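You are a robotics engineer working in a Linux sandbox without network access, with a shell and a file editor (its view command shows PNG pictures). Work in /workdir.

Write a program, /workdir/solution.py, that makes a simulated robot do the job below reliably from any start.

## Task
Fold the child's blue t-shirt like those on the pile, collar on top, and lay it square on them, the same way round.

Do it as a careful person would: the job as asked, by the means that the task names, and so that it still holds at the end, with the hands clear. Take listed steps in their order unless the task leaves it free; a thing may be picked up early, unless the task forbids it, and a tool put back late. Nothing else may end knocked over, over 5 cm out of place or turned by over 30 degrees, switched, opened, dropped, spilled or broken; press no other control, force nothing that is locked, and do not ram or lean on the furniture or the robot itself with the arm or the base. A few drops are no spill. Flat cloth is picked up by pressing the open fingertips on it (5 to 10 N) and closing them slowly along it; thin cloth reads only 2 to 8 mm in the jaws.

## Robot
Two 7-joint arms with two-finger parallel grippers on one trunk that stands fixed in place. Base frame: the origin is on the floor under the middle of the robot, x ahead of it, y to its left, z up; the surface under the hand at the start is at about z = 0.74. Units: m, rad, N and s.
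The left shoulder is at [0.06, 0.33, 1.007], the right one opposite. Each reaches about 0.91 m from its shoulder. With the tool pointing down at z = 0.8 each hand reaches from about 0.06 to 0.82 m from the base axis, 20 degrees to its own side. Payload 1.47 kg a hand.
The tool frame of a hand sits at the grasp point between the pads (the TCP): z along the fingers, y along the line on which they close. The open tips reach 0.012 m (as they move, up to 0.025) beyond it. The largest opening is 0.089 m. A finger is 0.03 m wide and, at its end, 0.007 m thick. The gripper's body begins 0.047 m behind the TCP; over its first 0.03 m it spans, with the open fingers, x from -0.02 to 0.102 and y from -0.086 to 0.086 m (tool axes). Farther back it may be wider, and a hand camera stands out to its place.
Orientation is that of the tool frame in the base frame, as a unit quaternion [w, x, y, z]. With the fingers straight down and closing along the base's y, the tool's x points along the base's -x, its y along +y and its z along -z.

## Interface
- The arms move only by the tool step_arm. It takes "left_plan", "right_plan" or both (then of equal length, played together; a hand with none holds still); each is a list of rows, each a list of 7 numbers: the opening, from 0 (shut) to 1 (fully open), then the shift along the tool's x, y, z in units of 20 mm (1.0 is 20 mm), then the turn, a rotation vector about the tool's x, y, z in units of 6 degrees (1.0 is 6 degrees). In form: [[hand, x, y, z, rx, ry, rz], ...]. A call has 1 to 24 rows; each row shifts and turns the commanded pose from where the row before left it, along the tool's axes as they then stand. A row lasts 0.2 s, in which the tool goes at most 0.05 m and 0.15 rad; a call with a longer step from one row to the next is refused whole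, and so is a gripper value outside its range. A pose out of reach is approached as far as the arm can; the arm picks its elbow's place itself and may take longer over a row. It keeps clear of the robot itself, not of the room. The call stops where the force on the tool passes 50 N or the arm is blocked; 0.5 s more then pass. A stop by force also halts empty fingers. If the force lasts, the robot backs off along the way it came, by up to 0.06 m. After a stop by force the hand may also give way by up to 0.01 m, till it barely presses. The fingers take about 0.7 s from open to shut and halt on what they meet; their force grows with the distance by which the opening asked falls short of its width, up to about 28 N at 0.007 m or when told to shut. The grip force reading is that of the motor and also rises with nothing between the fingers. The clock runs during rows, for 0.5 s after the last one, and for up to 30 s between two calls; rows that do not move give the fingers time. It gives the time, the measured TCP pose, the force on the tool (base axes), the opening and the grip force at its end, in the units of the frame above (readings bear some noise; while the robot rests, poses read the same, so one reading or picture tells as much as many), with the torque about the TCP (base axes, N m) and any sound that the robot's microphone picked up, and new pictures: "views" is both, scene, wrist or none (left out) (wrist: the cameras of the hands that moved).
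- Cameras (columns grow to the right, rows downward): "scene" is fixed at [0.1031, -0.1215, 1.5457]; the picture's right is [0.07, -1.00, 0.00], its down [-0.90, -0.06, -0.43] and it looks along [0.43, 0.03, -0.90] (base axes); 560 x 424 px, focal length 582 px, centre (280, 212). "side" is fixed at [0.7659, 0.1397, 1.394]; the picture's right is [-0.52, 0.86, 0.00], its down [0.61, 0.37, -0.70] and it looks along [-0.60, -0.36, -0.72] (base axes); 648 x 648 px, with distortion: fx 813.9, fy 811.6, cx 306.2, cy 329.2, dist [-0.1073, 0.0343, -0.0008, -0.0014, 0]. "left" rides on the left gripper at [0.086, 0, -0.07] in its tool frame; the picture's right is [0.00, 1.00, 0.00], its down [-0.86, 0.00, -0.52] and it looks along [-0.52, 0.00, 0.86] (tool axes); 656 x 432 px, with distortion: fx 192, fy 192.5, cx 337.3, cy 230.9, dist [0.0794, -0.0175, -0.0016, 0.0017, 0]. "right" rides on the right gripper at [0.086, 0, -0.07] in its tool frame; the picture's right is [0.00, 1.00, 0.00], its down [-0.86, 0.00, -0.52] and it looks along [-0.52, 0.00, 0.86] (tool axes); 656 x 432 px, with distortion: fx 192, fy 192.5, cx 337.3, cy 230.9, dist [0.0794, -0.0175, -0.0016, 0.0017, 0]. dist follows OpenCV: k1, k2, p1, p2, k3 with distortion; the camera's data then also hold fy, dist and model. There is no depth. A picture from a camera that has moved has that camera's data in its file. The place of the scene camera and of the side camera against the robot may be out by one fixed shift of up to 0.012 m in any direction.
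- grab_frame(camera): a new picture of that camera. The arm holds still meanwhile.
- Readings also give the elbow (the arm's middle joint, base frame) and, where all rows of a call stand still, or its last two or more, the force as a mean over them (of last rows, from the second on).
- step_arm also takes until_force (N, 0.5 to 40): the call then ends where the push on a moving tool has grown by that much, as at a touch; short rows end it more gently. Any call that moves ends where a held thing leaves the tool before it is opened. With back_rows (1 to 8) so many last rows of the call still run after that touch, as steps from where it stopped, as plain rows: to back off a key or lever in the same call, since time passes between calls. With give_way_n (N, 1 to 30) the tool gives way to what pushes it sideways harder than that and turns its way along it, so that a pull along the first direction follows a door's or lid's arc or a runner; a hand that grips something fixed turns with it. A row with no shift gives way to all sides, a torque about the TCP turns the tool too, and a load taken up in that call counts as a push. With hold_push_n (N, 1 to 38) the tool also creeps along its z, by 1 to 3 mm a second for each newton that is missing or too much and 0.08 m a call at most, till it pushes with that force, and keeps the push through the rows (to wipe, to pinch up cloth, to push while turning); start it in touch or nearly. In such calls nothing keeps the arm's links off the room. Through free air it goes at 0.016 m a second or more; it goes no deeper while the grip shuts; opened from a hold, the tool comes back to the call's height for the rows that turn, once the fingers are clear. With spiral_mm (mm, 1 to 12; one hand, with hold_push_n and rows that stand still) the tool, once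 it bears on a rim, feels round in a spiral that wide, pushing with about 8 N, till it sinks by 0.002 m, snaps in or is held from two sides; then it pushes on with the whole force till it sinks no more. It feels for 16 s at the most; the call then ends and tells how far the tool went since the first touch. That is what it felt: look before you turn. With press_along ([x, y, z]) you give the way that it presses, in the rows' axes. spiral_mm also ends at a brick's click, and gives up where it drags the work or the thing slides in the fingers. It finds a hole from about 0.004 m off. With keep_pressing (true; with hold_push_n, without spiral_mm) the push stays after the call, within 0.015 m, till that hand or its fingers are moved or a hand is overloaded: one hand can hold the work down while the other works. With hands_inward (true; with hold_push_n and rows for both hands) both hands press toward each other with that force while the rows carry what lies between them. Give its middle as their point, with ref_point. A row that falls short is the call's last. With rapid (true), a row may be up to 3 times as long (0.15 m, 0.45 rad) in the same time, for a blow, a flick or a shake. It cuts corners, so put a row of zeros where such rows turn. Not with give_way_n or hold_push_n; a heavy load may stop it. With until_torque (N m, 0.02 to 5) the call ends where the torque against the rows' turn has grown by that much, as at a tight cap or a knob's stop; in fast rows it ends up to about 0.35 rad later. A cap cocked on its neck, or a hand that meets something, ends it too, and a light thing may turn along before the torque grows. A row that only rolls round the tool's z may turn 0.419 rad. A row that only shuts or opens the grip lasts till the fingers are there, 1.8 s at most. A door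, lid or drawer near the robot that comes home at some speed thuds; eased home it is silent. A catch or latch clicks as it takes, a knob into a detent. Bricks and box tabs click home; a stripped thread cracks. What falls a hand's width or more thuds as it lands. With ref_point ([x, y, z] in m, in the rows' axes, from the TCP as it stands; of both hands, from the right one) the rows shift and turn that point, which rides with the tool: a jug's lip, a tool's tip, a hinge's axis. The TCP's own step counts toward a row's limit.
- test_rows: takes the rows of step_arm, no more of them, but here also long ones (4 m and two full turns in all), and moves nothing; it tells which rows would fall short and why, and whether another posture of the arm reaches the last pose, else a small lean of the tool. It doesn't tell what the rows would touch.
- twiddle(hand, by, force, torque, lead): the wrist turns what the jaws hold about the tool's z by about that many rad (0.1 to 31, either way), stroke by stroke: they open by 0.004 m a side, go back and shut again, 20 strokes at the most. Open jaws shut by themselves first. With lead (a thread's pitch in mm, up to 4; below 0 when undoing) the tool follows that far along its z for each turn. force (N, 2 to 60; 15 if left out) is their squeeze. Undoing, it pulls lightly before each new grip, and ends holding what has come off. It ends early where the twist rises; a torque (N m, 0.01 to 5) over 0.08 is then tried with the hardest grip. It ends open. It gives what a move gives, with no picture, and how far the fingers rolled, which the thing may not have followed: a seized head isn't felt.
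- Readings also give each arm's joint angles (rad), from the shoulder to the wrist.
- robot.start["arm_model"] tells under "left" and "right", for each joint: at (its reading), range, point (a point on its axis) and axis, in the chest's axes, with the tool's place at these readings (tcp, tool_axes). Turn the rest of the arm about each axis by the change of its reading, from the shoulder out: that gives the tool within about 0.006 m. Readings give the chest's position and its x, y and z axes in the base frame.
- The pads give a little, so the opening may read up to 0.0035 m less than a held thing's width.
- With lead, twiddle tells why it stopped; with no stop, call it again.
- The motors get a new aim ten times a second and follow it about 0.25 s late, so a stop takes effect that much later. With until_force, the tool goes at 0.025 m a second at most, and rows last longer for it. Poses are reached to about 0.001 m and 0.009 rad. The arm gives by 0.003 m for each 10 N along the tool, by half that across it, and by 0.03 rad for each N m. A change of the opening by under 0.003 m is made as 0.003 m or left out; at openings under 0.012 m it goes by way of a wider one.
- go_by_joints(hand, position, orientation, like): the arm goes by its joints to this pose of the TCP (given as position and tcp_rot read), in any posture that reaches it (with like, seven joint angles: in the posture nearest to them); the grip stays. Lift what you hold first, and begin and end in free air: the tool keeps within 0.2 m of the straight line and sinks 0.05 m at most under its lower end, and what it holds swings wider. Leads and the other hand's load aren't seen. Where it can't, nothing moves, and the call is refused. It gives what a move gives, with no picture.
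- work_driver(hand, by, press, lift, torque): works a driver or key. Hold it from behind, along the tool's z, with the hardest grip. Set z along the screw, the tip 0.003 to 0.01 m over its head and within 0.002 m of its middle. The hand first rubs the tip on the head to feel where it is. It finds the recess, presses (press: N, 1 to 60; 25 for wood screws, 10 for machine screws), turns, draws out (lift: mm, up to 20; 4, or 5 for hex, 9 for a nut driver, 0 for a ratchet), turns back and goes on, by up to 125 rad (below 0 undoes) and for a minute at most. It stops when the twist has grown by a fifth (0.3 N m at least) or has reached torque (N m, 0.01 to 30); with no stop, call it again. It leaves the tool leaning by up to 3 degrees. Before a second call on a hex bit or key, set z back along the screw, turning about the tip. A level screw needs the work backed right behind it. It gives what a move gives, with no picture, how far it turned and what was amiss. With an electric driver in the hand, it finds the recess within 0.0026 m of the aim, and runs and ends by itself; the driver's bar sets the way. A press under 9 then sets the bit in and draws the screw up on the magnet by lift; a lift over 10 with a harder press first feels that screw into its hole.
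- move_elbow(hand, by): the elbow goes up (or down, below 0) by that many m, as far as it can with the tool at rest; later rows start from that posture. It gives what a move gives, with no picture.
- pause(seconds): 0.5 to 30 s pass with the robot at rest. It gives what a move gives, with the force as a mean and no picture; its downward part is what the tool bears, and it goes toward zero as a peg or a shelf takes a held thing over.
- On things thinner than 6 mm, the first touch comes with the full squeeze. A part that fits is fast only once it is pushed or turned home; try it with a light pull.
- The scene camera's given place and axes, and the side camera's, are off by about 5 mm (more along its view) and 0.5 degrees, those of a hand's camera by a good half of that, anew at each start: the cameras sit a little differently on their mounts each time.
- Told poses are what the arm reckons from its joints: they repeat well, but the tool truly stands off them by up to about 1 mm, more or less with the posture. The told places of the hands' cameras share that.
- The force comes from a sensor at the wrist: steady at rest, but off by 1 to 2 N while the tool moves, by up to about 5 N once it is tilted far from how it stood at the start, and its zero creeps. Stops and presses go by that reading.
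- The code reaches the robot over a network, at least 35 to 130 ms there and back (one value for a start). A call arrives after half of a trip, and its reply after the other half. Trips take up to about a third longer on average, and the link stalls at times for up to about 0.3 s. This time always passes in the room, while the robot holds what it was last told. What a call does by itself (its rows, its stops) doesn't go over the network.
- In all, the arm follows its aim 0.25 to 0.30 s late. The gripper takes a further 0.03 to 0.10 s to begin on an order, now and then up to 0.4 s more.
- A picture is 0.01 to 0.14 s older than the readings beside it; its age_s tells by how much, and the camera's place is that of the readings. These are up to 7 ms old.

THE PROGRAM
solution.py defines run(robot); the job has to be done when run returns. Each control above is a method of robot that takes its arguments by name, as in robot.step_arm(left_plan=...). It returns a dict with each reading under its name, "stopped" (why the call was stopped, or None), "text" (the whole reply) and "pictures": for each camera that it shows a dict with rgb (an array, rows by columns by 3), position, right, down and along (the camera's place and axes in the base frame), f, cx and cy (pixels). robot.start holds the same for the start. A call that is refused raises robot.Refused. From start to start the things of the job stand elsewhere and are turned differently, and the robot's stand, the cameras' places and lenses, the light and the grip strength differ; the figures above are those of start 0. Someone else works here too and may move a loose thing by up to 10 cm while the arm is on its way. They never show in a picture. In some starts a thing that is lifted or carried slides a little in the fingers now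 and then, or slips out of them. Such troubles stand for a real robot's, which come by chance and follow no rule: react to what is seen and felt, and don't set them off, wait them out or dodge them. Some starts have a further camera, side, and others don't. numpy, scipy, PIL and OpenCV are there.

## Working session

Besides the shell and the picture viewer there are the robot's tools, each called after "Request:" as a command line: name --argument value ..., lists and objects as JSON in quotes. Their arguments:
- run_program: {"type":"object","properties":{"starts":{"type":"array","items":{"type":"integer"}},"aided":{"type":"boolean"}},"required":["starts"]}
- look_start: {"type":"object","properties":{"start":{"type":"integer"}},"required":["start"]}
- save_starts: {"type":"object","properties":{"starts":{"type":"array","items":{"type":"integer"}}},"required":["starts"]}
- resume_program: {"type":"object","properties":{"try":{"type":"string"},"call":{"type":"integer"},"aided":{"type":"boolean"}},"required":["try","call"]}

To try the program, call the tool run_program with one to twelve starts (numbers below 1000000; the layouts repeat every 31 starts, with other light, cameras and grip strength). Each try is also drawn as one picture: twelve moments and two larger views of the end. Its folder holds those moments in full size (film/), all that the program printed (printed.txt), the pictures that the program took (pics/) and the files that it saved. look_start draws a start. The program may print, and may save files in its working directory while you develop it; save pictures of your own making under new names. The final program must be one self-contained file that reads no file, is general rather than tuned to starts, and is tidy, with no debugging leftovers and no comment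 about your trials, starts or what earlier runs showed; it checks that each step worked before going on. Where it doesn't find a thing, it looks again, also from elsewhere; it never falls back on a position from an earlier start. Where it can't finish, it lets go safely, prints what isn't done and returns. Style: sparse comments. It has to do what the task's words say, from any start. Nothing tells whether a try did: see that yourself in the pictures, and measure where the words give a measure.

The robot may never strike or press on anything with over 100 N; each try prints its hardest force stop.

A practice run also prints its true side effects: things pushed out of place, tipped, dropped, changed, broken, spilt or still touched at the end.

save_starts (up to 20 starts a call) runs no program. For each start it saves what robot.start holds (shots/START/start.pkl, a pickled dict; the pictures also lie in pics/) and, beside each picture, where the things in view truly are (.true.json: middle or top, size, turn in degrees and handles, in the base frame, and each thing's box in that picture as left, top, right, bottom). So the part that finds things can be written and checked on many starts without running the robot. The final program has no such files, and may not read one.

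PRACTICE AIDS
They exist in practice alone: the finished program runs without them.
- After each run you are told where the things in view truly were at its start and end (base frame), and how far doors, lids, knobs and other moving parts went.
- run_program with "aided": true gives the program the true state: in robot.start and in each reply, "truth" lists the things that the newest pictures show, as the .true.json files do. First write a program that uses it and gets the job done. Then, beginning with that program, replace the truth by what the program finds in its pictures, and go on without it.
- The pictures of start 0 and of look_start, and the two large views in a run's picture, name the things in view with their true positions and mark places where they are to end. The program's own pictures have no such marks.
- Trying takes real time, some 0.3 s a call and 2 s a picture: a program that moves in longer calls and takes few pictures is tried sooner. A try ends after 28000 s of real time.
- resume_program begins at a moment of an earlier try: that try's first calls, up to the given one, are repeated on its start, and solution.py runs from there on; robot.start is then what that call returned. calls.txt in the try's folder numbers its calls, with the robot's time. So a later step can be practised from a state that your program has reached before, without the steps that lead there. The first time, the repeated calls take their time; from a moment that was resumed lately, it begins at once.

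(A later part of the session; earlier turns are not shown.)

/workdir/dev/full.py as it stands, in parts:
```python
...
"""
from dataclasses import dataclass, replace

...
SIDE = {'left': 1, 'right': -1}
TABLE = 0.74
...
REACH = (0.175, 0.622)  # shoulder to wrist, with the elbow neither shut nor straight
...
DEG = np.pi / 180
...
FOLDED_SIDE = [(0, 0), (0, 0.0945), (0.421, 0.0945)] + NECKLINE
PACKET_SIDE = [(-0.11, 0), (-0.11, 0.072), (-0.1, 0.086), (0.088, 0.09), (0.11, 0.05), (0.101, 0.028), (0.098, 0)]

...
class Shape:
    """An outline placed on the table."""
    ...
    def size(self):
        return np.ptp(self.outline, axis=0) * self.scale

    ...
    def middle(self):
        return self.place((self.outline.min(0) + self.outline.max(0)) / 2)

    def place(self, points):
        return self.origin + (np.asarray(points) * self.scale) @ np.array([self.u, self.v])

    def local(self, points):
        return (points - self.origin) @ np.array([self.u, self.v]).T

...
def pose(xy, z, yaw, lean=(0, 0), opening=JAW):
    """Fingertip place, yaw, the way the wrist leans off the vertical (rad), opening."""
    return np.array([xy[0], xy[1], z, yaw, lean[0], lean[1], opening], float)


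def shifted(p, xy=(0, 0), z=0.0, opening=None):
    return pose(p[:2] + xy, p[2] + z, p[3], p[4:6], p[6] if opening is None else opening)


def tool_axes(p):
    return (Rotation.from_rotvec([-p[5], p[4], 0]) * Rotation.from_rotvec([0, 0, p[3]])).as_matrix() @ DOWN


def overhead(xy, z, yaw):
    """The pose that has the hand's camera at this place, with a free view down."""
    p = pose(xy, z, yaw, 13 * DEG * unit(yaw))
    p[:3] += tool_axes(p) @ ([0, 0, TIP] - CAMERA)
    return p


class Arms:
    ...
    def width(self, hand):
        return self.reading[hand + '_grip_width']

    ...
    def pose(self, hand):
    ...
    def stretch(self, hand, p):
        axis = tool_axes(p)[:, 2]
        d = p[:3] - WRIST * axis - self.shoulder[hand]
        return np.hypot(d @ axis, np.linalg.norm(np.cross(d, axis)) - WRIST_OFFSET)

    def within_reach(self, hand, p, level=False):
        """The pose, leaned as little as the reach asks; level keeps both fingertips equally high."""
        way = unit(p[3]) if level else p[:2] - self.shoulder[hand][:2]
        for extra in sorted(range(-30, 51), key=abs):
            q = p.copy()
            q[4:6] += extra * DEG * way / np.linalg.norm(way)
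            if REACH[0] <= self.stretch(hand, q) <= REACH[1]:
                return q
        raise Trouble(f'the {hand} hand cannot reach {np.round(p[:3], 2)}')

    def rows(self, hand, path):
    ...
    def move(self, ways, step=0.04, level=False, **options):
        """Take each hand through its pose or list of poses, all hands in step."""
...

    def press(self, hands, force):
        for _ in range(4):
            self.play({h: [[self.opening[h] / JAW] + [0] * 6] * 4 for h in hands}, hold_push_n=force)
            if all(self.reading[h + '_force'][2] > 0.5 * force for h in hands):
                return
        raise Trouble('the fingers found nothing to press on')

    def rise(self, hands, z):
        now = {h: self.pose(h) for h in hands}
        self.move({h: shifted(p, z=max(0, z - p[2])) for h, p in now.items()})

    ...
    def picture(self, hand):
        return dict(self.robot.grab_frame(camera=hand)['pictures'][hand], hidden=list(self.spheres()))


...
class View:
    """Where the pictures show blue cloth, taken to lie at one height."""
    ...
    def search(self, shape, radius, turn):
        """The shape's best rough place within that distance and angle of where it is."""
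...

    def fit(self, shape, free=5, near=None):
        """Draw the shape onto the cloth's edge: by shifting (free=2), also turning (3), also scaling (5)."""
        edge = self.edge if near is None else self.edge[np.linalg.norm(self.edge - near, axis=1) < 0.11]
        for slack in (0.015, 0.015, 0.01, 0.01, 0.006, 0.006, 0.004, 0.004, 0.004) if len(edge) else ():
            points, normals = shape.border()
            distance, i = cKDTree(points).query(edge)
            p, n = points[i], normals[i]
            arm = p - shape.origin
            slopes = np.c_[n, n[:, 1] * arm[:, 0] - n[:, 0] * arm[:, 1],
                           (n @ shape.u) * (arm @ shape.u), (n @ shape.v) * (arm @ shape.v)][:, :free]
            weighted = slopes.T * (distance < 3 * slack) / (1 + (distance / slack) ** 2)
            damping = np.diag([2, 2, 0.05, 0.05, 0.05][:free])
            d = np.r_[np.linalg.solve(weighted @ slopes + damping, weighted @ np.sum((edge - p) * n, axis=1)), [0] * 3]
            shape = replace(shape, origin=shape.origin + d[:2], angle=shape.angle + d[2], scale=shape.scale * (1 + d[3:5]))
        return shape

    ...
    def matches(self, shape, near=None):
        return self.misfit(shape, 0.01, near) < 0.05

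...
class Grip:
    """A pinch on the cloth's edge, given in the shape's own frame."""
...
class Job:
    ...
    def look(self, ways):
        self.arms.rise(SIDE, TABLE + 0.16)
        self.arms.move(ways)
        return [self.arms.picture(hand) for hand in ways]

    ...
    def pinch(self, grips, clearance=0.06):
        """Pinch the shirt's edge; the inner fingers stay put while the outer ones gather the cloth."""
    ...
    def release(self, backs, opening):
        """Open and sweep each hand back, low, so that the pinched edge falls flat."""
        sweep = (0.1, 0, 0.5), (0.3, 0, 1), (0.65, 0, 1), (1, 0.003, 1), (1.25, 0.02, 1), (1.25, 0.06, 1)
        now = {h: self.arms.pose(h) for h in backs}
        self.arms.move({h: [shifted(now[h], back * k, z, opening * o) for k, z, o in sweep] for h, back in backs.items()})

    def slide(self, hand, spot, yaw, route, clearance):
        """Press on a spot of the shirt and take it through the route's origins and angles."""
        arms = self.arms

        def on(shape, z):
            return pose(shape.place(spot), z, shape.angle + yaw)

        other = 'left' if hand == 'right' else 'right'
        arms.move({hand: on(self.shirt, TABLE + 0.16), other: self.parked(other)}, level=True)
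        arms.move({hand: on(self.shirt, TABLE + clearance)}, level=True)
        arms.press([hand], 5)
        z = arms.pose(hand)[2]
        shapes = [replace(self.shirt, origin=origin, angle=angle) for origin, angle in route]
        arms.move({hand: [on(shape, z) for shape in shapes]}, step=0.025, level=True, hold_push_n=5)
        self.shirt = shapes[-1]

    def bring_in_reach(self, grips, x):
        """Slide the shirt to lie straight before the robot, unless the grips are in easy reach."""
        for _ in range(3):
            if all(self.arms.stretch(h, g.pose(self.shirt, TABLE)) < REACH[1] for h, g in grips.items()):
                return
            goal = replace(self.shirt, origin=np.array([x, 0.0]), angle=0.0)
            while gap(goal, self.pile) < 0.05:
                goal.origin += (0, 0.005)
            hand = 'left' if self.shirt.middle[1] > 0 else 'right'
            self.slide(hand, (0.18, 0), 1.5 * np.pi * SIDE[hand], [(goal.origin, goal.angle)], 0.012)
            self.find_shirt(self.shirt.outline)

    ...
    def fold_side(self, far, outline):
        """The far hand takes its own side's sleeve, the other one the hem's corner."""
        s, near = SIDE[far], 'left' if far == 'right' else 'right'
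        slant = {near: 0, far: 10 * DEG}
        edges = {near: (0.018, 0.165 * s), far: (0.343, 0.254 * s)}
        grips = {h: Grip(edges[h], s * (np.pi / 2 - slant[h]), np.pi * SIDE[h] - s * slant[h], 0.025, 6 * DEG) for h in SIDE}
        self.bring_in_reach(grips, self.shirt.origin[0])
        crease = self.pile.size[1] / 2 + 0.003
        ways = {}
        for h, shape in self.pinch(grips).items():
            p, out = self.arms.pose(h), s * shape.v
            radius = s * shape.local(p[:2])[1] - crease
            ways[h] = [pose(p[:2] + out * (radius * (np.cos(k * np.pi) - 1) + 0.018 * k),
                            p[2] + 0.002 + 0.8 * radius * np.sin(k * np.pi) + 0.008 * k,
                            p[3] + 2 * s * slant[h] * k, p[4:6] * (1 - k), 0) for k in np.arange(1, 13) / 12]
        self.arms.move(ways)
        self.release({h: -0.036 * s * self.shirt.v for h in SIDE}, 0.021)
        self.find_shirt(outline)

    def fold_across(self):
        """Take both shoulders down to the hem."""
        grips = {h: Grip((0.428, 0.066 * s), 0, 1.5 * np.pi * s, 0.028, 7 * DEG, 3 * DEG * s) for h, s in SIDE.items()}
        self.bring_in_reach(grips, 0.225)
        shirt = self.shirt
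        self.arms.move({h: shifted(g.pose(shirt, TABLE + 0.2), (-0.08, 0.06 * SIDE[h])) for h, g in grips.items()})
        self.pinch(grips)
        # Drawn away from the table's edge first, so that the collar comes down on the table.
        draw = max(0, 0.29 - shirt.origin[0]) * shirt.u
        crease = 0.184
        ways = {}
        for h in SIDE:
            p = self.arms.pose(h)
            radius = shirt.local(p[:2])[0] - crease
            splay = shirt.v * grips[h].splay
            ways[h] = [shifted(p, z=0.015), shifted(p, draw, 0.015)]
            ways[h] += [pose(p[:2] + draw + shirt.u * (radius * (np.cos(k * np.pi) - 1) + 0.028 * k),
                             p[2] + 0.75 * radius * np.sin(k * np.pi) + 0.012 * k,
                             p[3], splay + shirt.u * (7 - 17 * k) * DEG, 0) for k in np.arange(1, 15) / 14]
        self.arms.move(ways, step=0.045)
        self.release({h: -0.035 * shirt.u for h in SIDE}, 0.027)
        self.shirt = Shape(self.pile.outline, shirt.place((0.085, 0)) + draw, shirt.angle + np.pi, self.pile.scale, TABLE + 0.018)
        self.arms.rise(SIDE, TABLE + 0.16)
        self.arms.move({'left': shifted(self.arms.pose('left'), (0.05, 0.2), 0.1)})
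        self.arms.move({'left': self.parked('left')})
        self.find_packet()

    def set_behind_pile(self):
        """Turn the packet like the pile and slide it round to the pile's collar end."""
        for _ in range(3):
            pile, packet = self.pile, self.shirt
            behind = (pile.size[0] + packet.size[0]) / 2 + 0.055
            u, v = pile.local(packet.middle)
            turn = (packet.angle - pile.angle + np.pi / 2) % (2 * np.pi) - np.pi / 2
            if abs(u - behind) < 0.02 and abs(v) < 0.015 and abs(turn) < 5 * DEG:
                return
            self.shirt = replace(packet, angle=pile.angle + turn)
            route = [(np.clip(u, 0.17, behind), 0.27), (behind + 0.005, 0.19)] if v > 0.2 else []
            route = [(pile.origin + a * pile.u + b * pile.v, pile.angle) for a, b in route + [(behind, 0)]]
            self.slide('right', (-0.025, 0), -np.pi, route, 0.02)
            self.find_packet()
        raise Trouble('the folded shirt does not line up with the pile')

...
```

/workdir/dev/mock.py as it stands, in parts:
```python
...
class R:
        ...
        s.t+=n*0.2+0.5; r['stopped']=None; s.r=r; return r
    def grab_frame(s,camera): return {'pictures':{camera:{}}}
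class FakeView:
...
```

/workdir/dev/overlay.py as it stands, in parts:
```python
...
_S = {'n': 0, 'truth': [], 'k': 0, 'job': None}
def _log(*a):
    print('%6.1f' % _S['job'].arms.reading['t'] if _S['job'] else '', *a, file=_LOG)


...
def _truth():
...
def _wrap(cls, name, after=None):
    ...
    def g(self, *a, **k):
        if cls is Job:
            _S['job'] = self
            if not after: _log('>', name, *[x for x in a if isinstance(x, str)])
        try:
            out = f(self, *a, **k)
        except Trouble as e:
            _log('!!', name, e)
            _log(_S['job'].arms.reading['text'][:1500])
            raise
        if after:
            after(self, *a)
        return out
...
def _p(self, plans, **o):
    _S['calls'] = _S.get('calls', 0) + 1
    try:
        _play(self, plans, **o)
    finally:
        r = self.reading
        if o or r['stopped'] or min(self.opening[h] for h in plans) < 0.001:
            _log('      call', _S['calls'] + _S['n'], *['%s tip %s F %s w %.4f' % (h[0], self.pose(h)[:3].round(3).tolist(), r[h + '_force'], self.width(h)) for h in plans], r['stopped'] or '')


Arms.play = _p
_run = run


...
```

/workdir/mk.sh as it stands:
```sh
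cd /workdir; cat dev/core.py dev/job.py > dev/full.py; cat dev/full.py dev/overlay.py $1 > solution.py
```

```bash
cd /workdir; python - <<'E'
s=open('dev/core.py').read()
s=s.replace("(-0.11, 0.072), (-0.1, 0.086), (0.088, 0.09)","(-0.11, 0.088), (0.088, 0.09)")
s=s.replace('''            if REACH[0] <= self.stretch(hand, q) <= REACH[1]:
                return q
''','''            if REACH[0] <= self.stretch(hand, q) <= REACH[1]:
                q[2] += max(0, dip(q) - dip(p))
                return q
''')
s=s.replace('''def overhead(''','''def dip(p):
    """How far the lowest corner of the fingertips is below their middle."""
    return np.abs(tool_axes(p)[2, :2]) @ (0.012, p[6] / 2 + 0.005)


def overhead(''')
s=s.replace('''    def press(self, hands, force):''','''    def elbows_out(self):
        for hand in SIDE:
            like = np.array(self.reading[hand + '_joint angles'])
            if abs(like[2] - 0.45) > 0.3:
                like[[0, 2]] = like[0] + like[2] - 0.45, 0.45
                with suppress(self.robot.Refused):
                    self.reading = self.robot.go_by_joints(hand=hand, position=list(self.reading[hand + '_position']),
                                                           orientation=list(self.reading[hand + '_tcp_rot']), like=like.tolist())

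    def press(self, hands, force):''')
s=s.replace("from dataclasses","from contextlib import suppress\nfrom dataclasses")
s=s.replace("for _ in range(4):\n            self.play","for _ in range(5):\n            self.play").replace("> 0.5 * force","> 0.6 * force")
s=s.replace("def fit(self, shape, free=5, near=None):","def fit(self, shape, free=5, near=None, radius=0.11):").replace("axis=1) < 0.11]\n        for slack","axis=1) < radius]\n        for slack")
open('dev/core.py','w').write(s)
s=open('dev/job.py').read()
s=s.replace("crease = self.pile.size[1] / 2 + 0.003","crease = self.pile.size[1] / 2 - 0.005")
s=s.replace("""        self.bring_in_reach(grips, self.shirt.origin[0])
""","""        self.bring_in_reach(grips, self.shirt.origin[0])
        self.arms.elbows_out()
""")
a=s.index("    def fold_across"); b=s.index("        self.arms.rise(SIDE, TABLE + 0.16)\n        self.arms.move({'left': shifted")
s=s[:a]+'''    def fold_across(self):
        """Take both shoulders down to the hem. The upper half hangs upright, so that the sleeves stay flat on it."""
        arms = self.arms
        grips = {h: Grip((0.427, 0.07 * s), 0, 1.5 * np.pi * s, 0.028, 7 * DEG, 3 * DEG * s) for h, s in SIDE.items()}
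        self.bring_in_reach(grips, 0.225)
        arms.elbows_out()
        shirt = self.shirt
        arms.move({h: shifted(g.pose(shirt, TABLE + 0.2), (-0.08, 0.06 * SIDE[h])) for h, g in grips.items()})
        self.pinch(grips)

        # Draw the strip straight, and far enough from the table's edge for the collar to come down on the table.
        draw = max(0.03, 0.29 - shirt.origin[0]) * shirt.u
        drawn = {h: shifted(arms.pose(h), draw + 0.003 * s * shirt.v, 0.015) for h, s in SIDE.items()}
        arms.move({h: [shifted(arms.pose(h), z=0.015), p] for h, p in drawn.items()})
        shirt = replace(shirt, origin=shirt.origin + draw)
        crease = 0.402 - self.pile.size[0]

        def arch(shape, h, k):
            u, v = shape.local(drawn[h][:2])
            c, s = np.cos(k * np.pi), abs(np.sin(k * np.pi))
            return pose(shape.origin + (crease + (u - crease) * c * abs(c) ** 0.7 + 0.028 * k) * shape.u + v * shape.v,
                        drawn[h][2] + 0.93 * (u - crease) * s ** 1.7 - 0.003 * k, shape.angle + grips[h].yaw,
                        shape.v * grips[h].splay + shape.u * (7 - 17 * k) * DEG, 0)

        arms.move({h: [arch(shirt, h, k / 14) for k in range(1, 8)] for h in SIDE}, step=0.045)
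        view = View([arms.picture(h) for h in SIDE], shirt.height + 0.004)
        hem = view.fit(shirt, 3, shirt.origin - 0.03 * shirt.u, 0.15)
        if view.matches(hem, hem.origin):
            along = np.mean([p[:2] for p in drawn.values()], axis=0) - hem.origin
            shirt = replace(hem, angle=np.arctan2(along[1], along[0]))
        arms.move({h: [arch(shirt, h, k / 14) for k in range(8, 15)] for h in SIDE}, step=0.045)
        self.release({h: -0.035 * shirt.u for h in SIDE}, 0.027)
        self.shirt = Shape(self.pile.outline, shirt.place((0.075, 0)), shirt.angle + np.pi, self.pile.scale, TABLE + 0.015)
'''+s[b:]
s=s.replace("[(goal.origin, goal.angle)], 0.012)","[(goal.origin, goal.angle)], -0.003)").replace("route, 0.02)","route, 0.01)")
s=s.replace("arms.press([hand], 5)","arms.press([hand], 7)").replace("level=True, hold_push_n=5","level=True, hold_push_n=7")
open('dev/job.py','w').write(s)
s=open('dev/mock.py').read()
s=s.replace("    def grab_frame(","    def go_by_joints(s,**k): return s.r\n    def grab_frame(")
open('dev/mock.py','w').write(s)
s=open('dev/overlay.py').read()
s=s.replace("'%s tip %s F %s w %.4f' % (h[0], self.pose(h)[:3].round(3).tolist(), r[h + '_force'], self.width(h))","'%s tip %s F %s w %.4f j3 %.1f' % (h[0], self.pose(h)[:3].round(3).tolist(), r[h + '_force'], self.width(h), r[h + '_joint angles'][2])")
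s=s.replace("_log(_S['job'].arms.reading['text'][:1500])","_log([l for l in _S['job'].arms.reading['text'].split('\\n') if 'reach' in l or 'joint ang' in l or 'stop' in l])")
s=s.replace("_run = run\n","""_eo = Arms.elbows_out


def _e(self):
    a = [np.round(self.reading[h + '_joint angles'], 1).tolist() for h in SIDE]
    _eo(self)
    _log('   elbows', a, [np.round(self.reading[h + '_joint angles'], 1).tolist() for h in SIDE])


Arms.elbows_out = _e
_dp = Job.draw_onto_pile


def _d(self):
    _dp(self)
    _truth()
    v = View([self.arms.picture('right')], self.pile.height + 0.02); v.matches(self.pile)


Job.draw_onto_pile = _d
_run = run
""")
open('dev/overlay.py','w').write(s)
E
sh mk.sh; python dev/mock.py dev/full.py 8 26 13 18
```

```text
8 t125 j7 2.6 lean fold_sr:6 fold_sl:6 slidel:0 fold_a:10 sliderP:0 set_be:0 draw_o:30 gap fold_sr:34 fold_a:31 
26 t125 j7 2.6 lean fold_sr:27 fold_sl:6 slidel:0 fold_a:10 sliderP:0 set_be:0 draw_o:30 gap fold_sr:13 fold_a:31 
13 t138 j7 2.6 lean fold_sr:25 slidel:0 fold_sl:6 slider:0 fold_a:10 sliderP:21 set_be:4 draw_o:30 gap fold_sl:37 fold_a:31 
18 t126 j7 2.6 lean fold_sr:6 fold_sl:6 slidel:0 fold_a:10 sliderP:0 set_be:0 draw_o:30 gap fold_sr:12 fold_a:31 
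```

Request:
run_program --starts '[12,13,18,26,25,30,2,8]' --aided true

```text
start 12: the program ran to its end; ended at 160 s after 103 calls; force stops 0; side effects: none; picture: runs/023_start12/film.png
truly, at the start (base frame, m): small blue t-shirt middle [0.475, 0.057, 0.742], its own corners (two of the hem, then the upper outer ends) [[0.242, -0.108, 0.742], [0.245, 0.225, 0.742], [0.592, 0.309, 0.743], [0.588, -0.196, 0.743]], the middle of its top edge [0.678, 0.056, 0.742], 100% lying open; folded blue t-shirt middle [0.458, -0.428, 0.771], turned -75.0 degrees; folded blue t-shirt middle [0.468, -0.415, 0.75], turned -77.0 degrees
truly, at the end (base frame, m): small blue t-shirt middle [0.697, -0.357, 0.754], its own corners (two of the hem, then the upper outer ends) [[0.778, -0.274, 0.758], [0.802, -0.348, 0.751], [0.724, -0.325, 0.745], [0.731, -0.348, 0.752]], the middle of its top edge [0.772, -0.38, 0.768], 28% lying open; folded blue t-shirt middle [0.458, -0.428, 0.771], turned -75.0 degrees; folded blue t-shirt middle [0.468, -0.415, 0.75], turned -77.0 degrees; wash basket middle [0.62, 0.56, 0.782], turned -90.0 degrees
Not done: the folded shirt does not line up with the pile

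start 13: the program ran to its end; ended at 183 s after 123 calls; force stops 0; side effects: none; picture: runs/023_start13/film.png
truly, at the start (base frame, m): small blue t-shirt middle [0.531, 0.145, 0.742], its own corners (two of the hem, then the upper outer ends) [[0.275, 0.02, 0.742], [0.331, 0.349, 0.742], [0.687, 0.374, 0.743], [0.601, -0.123, 0.743]], the middle of its top edge [0.731, 0.111, 0.742], 100% lying open; folded blue t-shirt middle [0.523, -0.287, 0.771], turned -107.0 degrees; folded blue t-shirt middle [0.532, -0.286, 0.75], turned -109.0 degrees
truly, at the end (base frame, m): small blue t-shirt middle [0.507, -0.282, 0.794], its own corners (two of the hem, then the upper outer ends) [[0.595, -0.281, 0.792], [0.572, -0.317, 0.79], [0.521, -0.277, 0.791], [0.502, -0.288, 0.794]], the middle of its top edge [0.614, -0.322, 0.777], 28% lying open; folded blue t-shirt middle [0.503, -0.281, 0.771], turned -108.0 degrees; folded blue t-shirt middle [0.525, -0.284, 0.75], turned -110.0 degrees

start 18: the program ran to its end; ended at 165 s after 107 calls; force stops 0; side effects: none; picture: runs/023_start18/film.png
truly, at the start (base frame, m): small blue t-shirt middle [0.484, 0.046, 0.742], its own corners (two of the hem, then the upper outer ends) [[0.288, -0.161, 0.742], [0.225, 0.166, 0.742], [0.549, 0.316, 0.743], [0.645, -0.18, 0.743]], the middle of its top edge [0.683, 0.085, 0.742], 100% lying open; folded blue t-shirt middle [0.341, -0.431, 0.771], turned -87.0 degrees; folded blue t-shirt middle [0.352, -0.425, 0.75], turned -90.0 degrees; wash basket middle [0.62, 0.56, 0.782], turned -90.0 degrees
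truly, at the end (base frame, m): small blue t-shirt middle [0.335, -0.432, 0.788], its own corners (two of the hem, then the upper outer ends) [[0.416, -0.393, 0.764], [0.414, -0.439, 0.762], [0.353, -0.419, 0.787], [0.368, -0.478, 0.799]], the middle of its top edge [0.423, -0.426, 0.742], 25% lying open; folded blue t-shirt middle [0.25, -0.433, 0.771], turned -89.0 degrees; folded blue t-shirt middle [0.294, -0.428, 0.75], turned -90.0 degrees

start 26: the program ran to its end; ended at 79 s after 62 calls; force stops 0; side effects: none; picture: runs/023_start26/film.png
truly, at the start (base frame, m): small blue t-shirt middle [0.537, 0.142, 0.742], its own corners (two of the hem, then the upper outer ends) [[0.324, -0.048, 0.742], [0.29, 0.283, 0.742], [0.625, 0.404, 0.743], [0.677, -0.098, 0.743]], the middle of its top edge [0.739, 0.162, 0.742], 100% lying open; folded blue t-shirt middle [0.381, -0.264, 0.771], turned -85.0 degrees; folded blue t-shirt middle [0.393, -0.257, 0.75], turned -88.0 degrees
truly, at the end (base frame, m): small blue t-shirt middle [0.537, 0.13, 0.747], its own corners (two of the hem, then the upper outer ends) [[0.314, 0.104, 0.757], [0.311, 0.132, 0.757], [0.655, 0.081, 0.757], [0.647, 0.198, 0.75]], the middle of its top edge [0.738, 0.138, 0.742], 50% lying open; folded blue t-shirt middle [0.381, -0.264, 0.771], turned -85.0 degrees; folded blue t-shirt middle [0.393, -0.257, 0.75], turned -88.0 degrees
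Not done: the shirt does not lie as it should

start 25: the program ran to its end; ended at 176 s after 115 calls; force stops 0; side effects: none; picture: runs/023_start25/film.png
truly, at the start (base frame, m): small blue t-shirt middle [0.532, -0.091, 0.742], its own corners (two of the hem, then the upper outer ends) [[0.303, -0.261, 0.742], [0.298, 0.072, 0.742], [0.643, 0.163, 0.743], [0.651, -0.341, 0.743]], the middle of its top edge [0.735, -0.087, 0.742], 100% lying open; folded blue t-shirt middle [0.385, -0.538, 0.771], turned -97.0 degrees; folded blue t-shirt middle [0.395, -0.541, 0.75], turned -99.0 degrees
truly, at the end (base frame, m): small blue t-shirt middle [0.372, -0.534, 0.794], its own corners (two of the hem, then the upper outer ends) [[0.47, -0.526, 0.796], [0.457, -0.546, 0.797], [0.409, -0.514, 0.794], [0.367, -0.568, 0.798]], the middle of its top edge [0.481, -0.539, 0.789], 25% lying open; folded blue t-shirt middle [0.355, -0.536, 0.771], turned -97.0 degrees; folded blue t-shirt middle [0.385, -0.542, 0.75], turned -100.0 degrees; wash basket middle [0.62, 0.46, 0.782], turned -90.0 degrees

start 30: the program ran to its end; ended at 141 s after 94 calls; force stops 0; side effects: none; picture: runs/023_start30/film.png
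truly, at the start (base frame, m): small blue t-shirt middle [0.491, 0.049, 0.742], its own corners (two of the hem, then the upper outer ends) [[0.307, -0.169, 0.742], [0.226, 0.154, 0.742], [0.54, 0.321, 0.742], [0.664, -0.168, 0.743]], the middle of its top edge [0.688, 0.098, 0.742], 100% lying open; folded blue t-shirt middle [0.442, -0.443, 0.771], turned -110.0 degrees; folded blue t-shirt middle [0.452, -0.44, 0.75], turned -113.0 degrees; wash basket middle [0.62, 0.56, 0.782], turned -90.0 degrees
truly, at the end (base frame, m): small blue t-shirt middle [0.701, -0.518, 0.753], its own corners (two of the hem, then the upper outer ends) [[0.787, -0.535, 0.755], [0.771, -0.559, 0.757], [0.707, -0.517, 0.746], [0.681, -0.522, 0.754]], the middle of its top edge [0.819, -0.548, 0.752], 28% lying open; folded blue t-shirt middle [0.442, -0.443, 0.771], turned -110.0 degrees; folded blue t-shirt middle [0.452, -0.44, 0.75], turned -113.0 degrees
Not done: the move was stopped (stopped in row 3 (right hand): the held thing left the tool; the commanded pose is now the measured one)

start 2: the program ran to its end; ended at 78 s after 63 calls; force stops 0; side effects: none; picture: runs/023_start2/film.png
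truly, at the start (base frame, m): small blue t-shirt middle [0.477, 0.035, 0.742], its own corners (two of the hem, then the upper outer ends) [[0.265, -0.155, 0.742], [0.229, 0.176, 0.742], [0.564, 0.298, 0.743], [0.618, -0.204, 0.743]], the middle of its top edge [0.679, 0.056, 0.742], 100% lying open; folded blue t-shirt middle [0.496, -0.427, 0.771], turned -56.0 degrees; folded blue t-shirt middle [0.501, -0.421, 0.75], turned -59.0 degrees
truly, at the end (base frame, m): small blue t-shirt middle [0.473, 0.027, 0.747], its own corners (two of the hem, then the upper outer ends) [[0.25, -0.009, 0.755], [0.25, 0.018, 0.762], [0.595, -0.015, 0.753], [0.572, 0.088, 0.751]], the middle of its top edge [0.673, 0.043, 0.742], 51% lying open; folded blue t-shirt middle [0.496, -0.427, 0.771], turned -56.0 degrees; folded blue t-shirt middle [0.501, -0.421, 0.75], turned -59.0 degrees
Not done: the shirt does not lie as it should

start 8: the program ran to its end; ended at 139 s after 93 calls; force stops 0; side effects: none; picture: runs/023_start8/film.png
truly, at the start (base frame, m): small blue t-shirt middle [0.49, 0.008, 0.742], its own corners (two of the hem, then the upper outer ends) [[0.265, -0.167, 0.742], [0.252, 0.165, 0.742], [0.595, 0.265, 0.743], [0.615, -0.239, 0.743]], the middle of its top edge [0.693, 0.017, 0.742], 100% lying open; folded blue t-shirt middle [0.37, -0.38, 0.771], turned -87.0 degrees; folded blue t-shirt middle [0.381, -0.375, 0.75], turned -90.0 degrees
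truly, at the end (base frame, m): small blue t-shirt middle [0.633, -0.365, 0.753], its own corners (two of the hem, then the upper outer ends) [[0.711, -0.318, 0.75], [0.713, -0.373, 0.753], [0.67, -0.42, 0.749], [0.626, -0.371, 0.745]], the middle of its top edge [0.751, -0.346, 0.742], 29% lying open; folded blue t-shirt middle [0.37, -0.38, 0.771], turned -87.0 degrees; folded blue t-shirt middle [0.381, -0.375, 0.75], turned -90.0 degrees; wash basket middle [0.62, 0.56, 0.782], turned -90.0 degrees
Not done: the move was stopped (stopped in row 4 (right hand): the held thing left the tool; the commanded pose is now the measured one)
```

```bash
cd /workdir; cat > dev/grid.py <<'E'
import sys,glob,cv2,re,numpy as np
# grid.py run [starts]: per start one row with the whole-shape fits after each step
run=sys.argv[1]; rows=[]
dirs=[f'/workdir/runs/{run}_start{s}' for s in sys.argv[2:]] or sorted(glob.glob(f'/workdir/runs/{run}_*'))
for d in dirs:
    L=open(d+'/log.txt').read().split('\n'); ks=[]; step=''
    for i,l in enumerate(L):
        m=re.search(r'> (fold_side \w+|fold_across|set_behind|draw_onto)',l)
        if m: step=m.group(1)
        m=re.search(r' fit (\d+) ',l)
        if m and step:
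            whole=any(x in L[i+1] for x in ('  shirt','!! find')) or (step=='draw_onto' and not any(' fit ' in x or 'call' in x for x in L[i+1:]))
            if whole: ks.append((step,int(m.group(1))))
    last={}
    for s,k in ks: last[s]=k
    ims=[cv2.imread(f'{d}/fit{k:03d}.png') for k in last.values()]
    ims+=[np.zeros((300,300,3),np.uint8)]*(5-len(ims)); r=np.hstack(ims); cv2.putText(r,d.split('start')[-1],(3,290),0,0.8,(0,0,255),2); rows.append(r)
im=np.vstack(rows)
if len(rows)>5: im=cv2.resize(im,None,fx=0.7,fy=0.7,interpolation=cv2.INTER_AREA)
cv2.imwrite('/workdir/out/g.png',im)
E
python dev/grid.py 023
```

```text
(no output)
```

View /workdir/out/g.png

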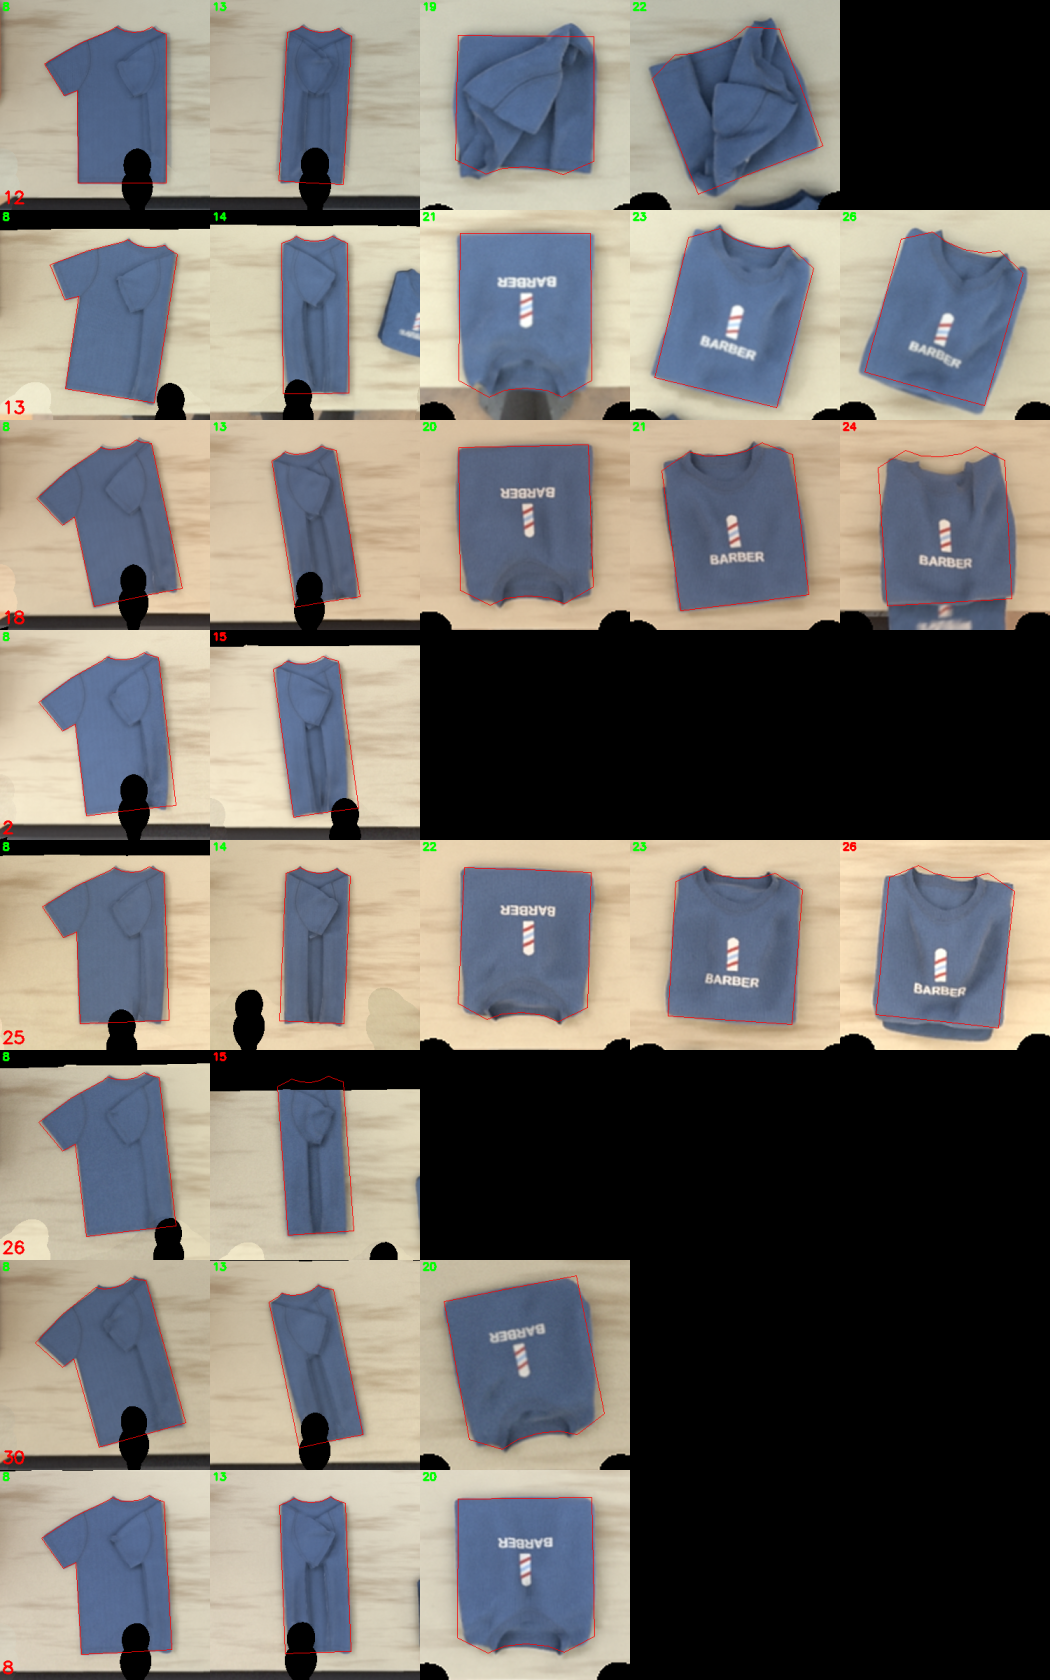

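```bash
cd /workdir; for s in 12 30 8; do echo == $s; sed -n '/> fold_across/,$p' runs/023_start$s/log.txt | grep -v "fit\|elbows" | cut -c1-210 | head -24; done
```

```text
== 12
  77.0 > fold_across
  88.3       call 58 l tip [0.672, 0.099, 0.744] F [-0.1, 0.4, 5.1] w 0.0378 j3 0.3 r tip [0.664, -0.032, 0.742] F [-0.2, -0.4, 4.1] w 0.0386 j3 0.4 
  91.3       call 61 l tip [0.656, 0.099, 0.744] F [1.2, -0.9, 4.4] w 0.0047 j3 0.3 r tip [0.648, -0.031, 0.743] F [1.7, 0.3, 5.1] w 0.0039 j3 0.4 
  93.3       call 62 l tip [0.703, 0.1, 0.755] F [-0.5, -0.3, -0.1] w 0.0023 j3 0.3 r tip [0.695, -0.037, 0.753] F [-0.1, 0.1, -0.1] w 0.0000 j3 0.3 
  96.0       call 63 l tip [0.49, 0.113, 0.971] F [-0.2, -0.2, 0.0] w 0.0023 j3 0.4 r tip [0.482, -0.024, 0.969] F [-0.2, -0.1, 0.4] w 0.0000 j3 0.5 
  99.5       call 66 l tip [0.292, 0.137, 0.757] F [0.3, -0.5, 1.3] w 0.0023 j3 0.7 r tip [0.276, 0.0, 0.755] F [-0.2, 0.1, 0.1] w 0.0000 j3 0.1 
 115.7   shirt (0.384 0.073) 179.4 size 0.198 0.198 h 0.755
 115.7      T own [[0.29, 0.032], [0.296, 0.112], [0.36, 0.062], [0.361, 0.084]] cor [[0.283, 0.159], [0.284, -0.028], [0.471, -0.023], [0.481, 0.16]] top 0.806 neck [0.327, 0.123, 0.771]
 115.7 > set_behind_pile
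 115.7 > slide right
 125.3       call 77 r tip [0.406, 0.073, 0.741] F [-0.6, 0.1, 3.2] w 0.0889 j3 -0.7 
 126.7       call 78 r tip [0.406, 0.074, 0.739] F [-1.0, 0.7, 4.9] w 0.0897 j3 -0.6 
 132.1       call 79 r tip [0.544, -0.134, 0.734] F [-2.5, 0.6, 7.1] w 0.0889 j3 -1.0 
 135.3       call 80 r tip [0.688, -0.359, 0.734] F [-1.6, 1.9, 6.3] w 0.0889 j3 -0.9 
 138.2   shirt (0.705 -0.339) 21.6 size 0.198 0.195 h 0.755
 138.2      T own [[0.778, -0.273], [0.802, -0.345], [0.723, -0.324], [0.731, -0.347]] cor [[0.59, -0.287], [0.646, -0.461], [0.828, -0.389], [0.758, -0.213]] top 0.799 neck [0.773, -0.375, 0.768]
 138.2 > slide right
 143.6       call 86 r tip [0.683, -0.347, 0.741] F [-0.7, 0.3, 2.7] w 0.0893 j3 -0.8 
 145.0       call 87 r tip [0.684, -0.348, 0.739] F [-0.8, -0.8, 4.7] w 0.0897 j3 -0.8 
 145.8       call 88 r tip [0.688, -0.356, 0.738] F [0.5, 1.1, 3.5] w 0.0893 j3 -0.8 
 149.0   shirt (0.704 -0.341) 21.1 size 0.197 0.196 h 0.755
 149.0      T own [[0.778, -0.274], [0.802, -0.348], [0.724, -0.325], [0.731, -0.348]] cor [[0.589, -0.287], [0.644, -0.462], [0.827, -0.393], [0.759, -0.214]] top 0.799 neck [0.772, -0.378, 0.768]
 149.0 > slide right
 153.9       call 94 r tip [0.683, -0.349, 0.741] F [-0.1, 0.2, 3.3] w 0.0893 j3 -0.8 
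== 30
  70.5 > fold_across
  70.5 > slide left
  78.2       call 55 l tip [0.442, 0.039, 0.729] F [-1.1, 1.4, 7.4] w 0.0893 j3 0.3 
  79.4       call 56 l tip [0.408, 0.0, 0.729] F [0.8, 0.9, 5.7] w 0.0897 j3 0.3 
  84.2   shirt (0.226 -0.032) 9.0 size 0.442 0.187 h 0.742
  84.2      T own [[0.237, -0.037], [0.241, 0.005], [0.582, -0.038], [0.552, 0.076]] cor [[0.228, 0.065], [0.237, -0.105], [0.663, -0.054], [0.631, 0.117]] top 0.76 neck [0.653, 0.027, 0.742]
  94.5       call 66 l tip [0.631, 0.089, 0.743] F [-0.7, 0.7, 3.0] w 0.0378 j3 0.3 r tip [0.659, -0.033, 0.743] F [-0.1, -0.2, 4.4] w 0.0374 j3 0.4 
  95.8       call 67 l tip [0.632, 0.089, 0.742] F [-0.3, 0.9, 5.6] w 0.0378 j3 0.3 r tip [0.659, -0.033, 0.743] F [0.1, -0.1, 5.1] w 0.0378 j3 0.4 
  98.8       call 70 l tip [0.616, 0.087, 0.743] F [1.3, -0.1, 4.9] w 0.0055 j3 0.3 r tip [0.643, -0.035, 0.744] F [2.0, 1.1, 6.3] w 0.0051 j3 0.4 
 100.1       call 71 l tip [0.677, 0.099, 0.754] F [-0.2, -1.4, 0.1] w 0.0031 j3 0.3 r tip [0.705, -0.028, 0.754] F [0.0, 1.5, 0.2] w 0.0031 j3 0.4 
 102.8       call 72 l tip [0.475, 0.067, 0.961] F [-0.3, -1.3, 0.2] w 0.0031 j3 0.4 r tip [0.496, -0.061, 0.969] F [0.1, 1.6, -0.3] w 0.0031 j3 0.6 
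 106.7       call 75 l tip [0.269, 0.031, 0.754] F [0.1, -1.7, 1.3] w 0.0031 j3 1.7 r tip [0.284, -0.1, 0.756] F [0.5, 2.5, 0.8] w 0.0031 j3 0.8 
 118.8   shirt (0.362 -0.018) 190.9 size 0.223 0.196 h 0.755
 118.8      T own [[0.289, -0.038], [0.29, -0.004], [0.368, -0.023], [0.388, -0.014]] cor [[0.243, 0.049], [0.275, -0.12], [0.48, -0.081], [0.451, 0.093]] top 0.788 neck [0.252, -0.037, 0.742]
 118.8 > set_behind_pile
 118.8 > slide right
 128.5       call 86 r tip [0.386, -0.014, 0.742] F [0.1, 0.6, 2.8] w 0.0889 j3 0.1 
 129.9       call 87 r tip [0.386, -0.013, 0.74] F [-0.2, 0.2, 5.5] w 0.0893 j3 0.1 
 135.2       call 88 r tip [0.613, -0.188, 0.735] F [-1.3, 1.5, 7.0] w 0.0901 j3 -0.5 
 139.8       call 89 r tip [0.683, -0.522, 0.735] F [1.4, 2.3, 6.4] w 0.0901 j3 -0.5 
 141.2       call 90 l tip [0.42, 0.301, 1.0] F [-0.1, -0.2, 0.1] w 0.0885 j3 -0.3 r tip [0.681, -0.522, 0.823] F [0.6, 0.1, 0.6] w 0.0889 j3 -0.6 stopped in row 3 (right hand): the held thing left the tool; th
 141.2 !! find_packet the move was stopped (stopped in row 3 (right hand): the held thing left the tool; the commanded pose is now the measured one)
 141.2 ['left_joint angles: [0.482, -0.422, -0.337, 2.258, -0.14, 1.288, 0.211]', 'right_joint angles: [0.077, 0.813, -0.562, 1.316, 0.433, 1.133, -0.19]', 'stopped in row 3 (right hand): the held thing left th
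 141.2 !! set_behind_pile the move was stopped (stopped in row 3 (right hand): the held thing left the tool; the commanded pose is now the measured one)
== 8
  71.6 > fold_across
  71.6 > slide left
  78.6       call 55 l tip [0.438, 0.004, 0.73] F [-1.0, 0.7, 7.1] w 0.0892 j3 0.4 
  79.6       call 56 l tip [0.409, -0.0, 0.729] F [1.9, 0.2, 6.1] w 0.0897 j3 0.4 
  85.2   shirt (0.227 -0.006) 1.5 size 0.443 0.188 h 0.742
  85.2      T own [[0.235, -0.038], [0.239, 0.015], [0.573, -0.049], [0.558, 0.052]] cor [[0.228, 0.082], [0.231, -0.096], [0.652, -0.082], [0.65, 0.094]] top 0.763 neck [0.658, 0.006, 0.742]
  95.2       call 66 l tip [0.652, 0.068, 0.743] F [0.2, 0.3, 5.0] w 0.0389 j3 0.3 r tip [0.648, -0.054, 0.743] F [-0.1, -0.8, 5.0] w 0.0376 j3 0.4 
  98.2       call 69 l tip [0.636, 0.067, 0.744] F [1.6, -0.4, 5.8] w 0.0036 j3 0.3 r tip [0.632, -0.055, 0.744] F [0.6, 0.3, 5.3] w 0.0036 j3 0.4 
  99.5       call 70 l tip [0.696, 0.073, 0.753] F [0.1, 0.3, 0.4] w 0.0013 j3 0.3 r tip [0.692, -0.056, 0.754] F [0.0, 0.1, -0.3] w 0.0032 j3 0.4 
 102.3       call 71 l tip [0.484, 0.066, 0.97] F [-0.3, -0.1, 0.0] w 0.0013 j3 0.5 r tip [0.488, -0.062, 0.962] F [-0.1, -0.2, -0.3] w 0.0032 j3 0.6 
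 105.5       call 74 l tip [0.264, 0.049, 0.756] F [0.2, -0.5, 0.7] w 0.0013 j3 0.9 r tip [0.281, -0.077, 0.756] F [0.5, -0.2, 1.7] w 0.0036 j3 0.9 
 117.8   shirt (0.360 -0.013) 180.5 size 0.220 0.196 h 0.755
 117.8      T own [[0.291, -0.048], [0.293, 0.007], [0.34, 0.047], [0.382, -0.007]] cor [[0.262, 0.075], [0.265, -0.102], [0.473, -0.103], [0.463, 0.083]] top 0.778 neck [0.252, -0.017, 0.742]
 117.8 > set_behind_pile
 117.8 > slide right
 127.4       call 85 r tip [0.385, -0.012, 0.74] F [0.2, -0.5, 3.2] w 0.0888 j3 0.0 
 128.8       call 86 r tip [0.385, -0.012, 0.738] F [-0.1, -0.4, 5.6] w 0.0892 j3 0.0 
 134.2       call 87 r tip [0.495, -0.099, 0.736] F [-1.1, 0.9, 6.4] w 0.0903 j3 -0.5 
 137.7       call 88 r tip [0.619, -0.366, 0.736] F [0.0, 2.0, 6.3] w 0.0901 j3 -0.5 
 138.9       call 89 l tip [0.42, 0.3, 1.0] F [0.1, 0.1, 0.1] w 0.0888 j3 -0.7 r tip [0.617, -0.368, 0.831] F [-0.2, -0.3, 0.1] w 0.0888 j3 -0.6 stopped in row 4 (right hand): the held thing left the tool; the 
 138.9 !! find_packet the move was stopped (stopped in row 4 (right hand): the held thing left the tool; the commanded pose is now the measured one)
 138.9 ['left_joint angles: [0.885, -0.524, -0.651, 2.251, -0.316, 1.332, 0.38]', 'right_joint angles: [0.415, 0.475, -0.55, 1.817, 0.293, 0.935, -0.312]', 'stopped in row 4 (right hand): the held thing left th
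 138.9 !! set_behind_pile the move was stopped (stopped in row 4 (right hand): the held thing left the tool; the commanded pose is now the measured one)
 138.9 ['left_joint angles: [0.885, -0.524, -0.651, 2.251, -0.316, 1.332, 0.38]', 'right_joint angles: [0.415, 0.475, -0.55, 1.817, 0.293, 0.935, -0.312]', 'stopped in row 4 (right hand): the held thing left th
```

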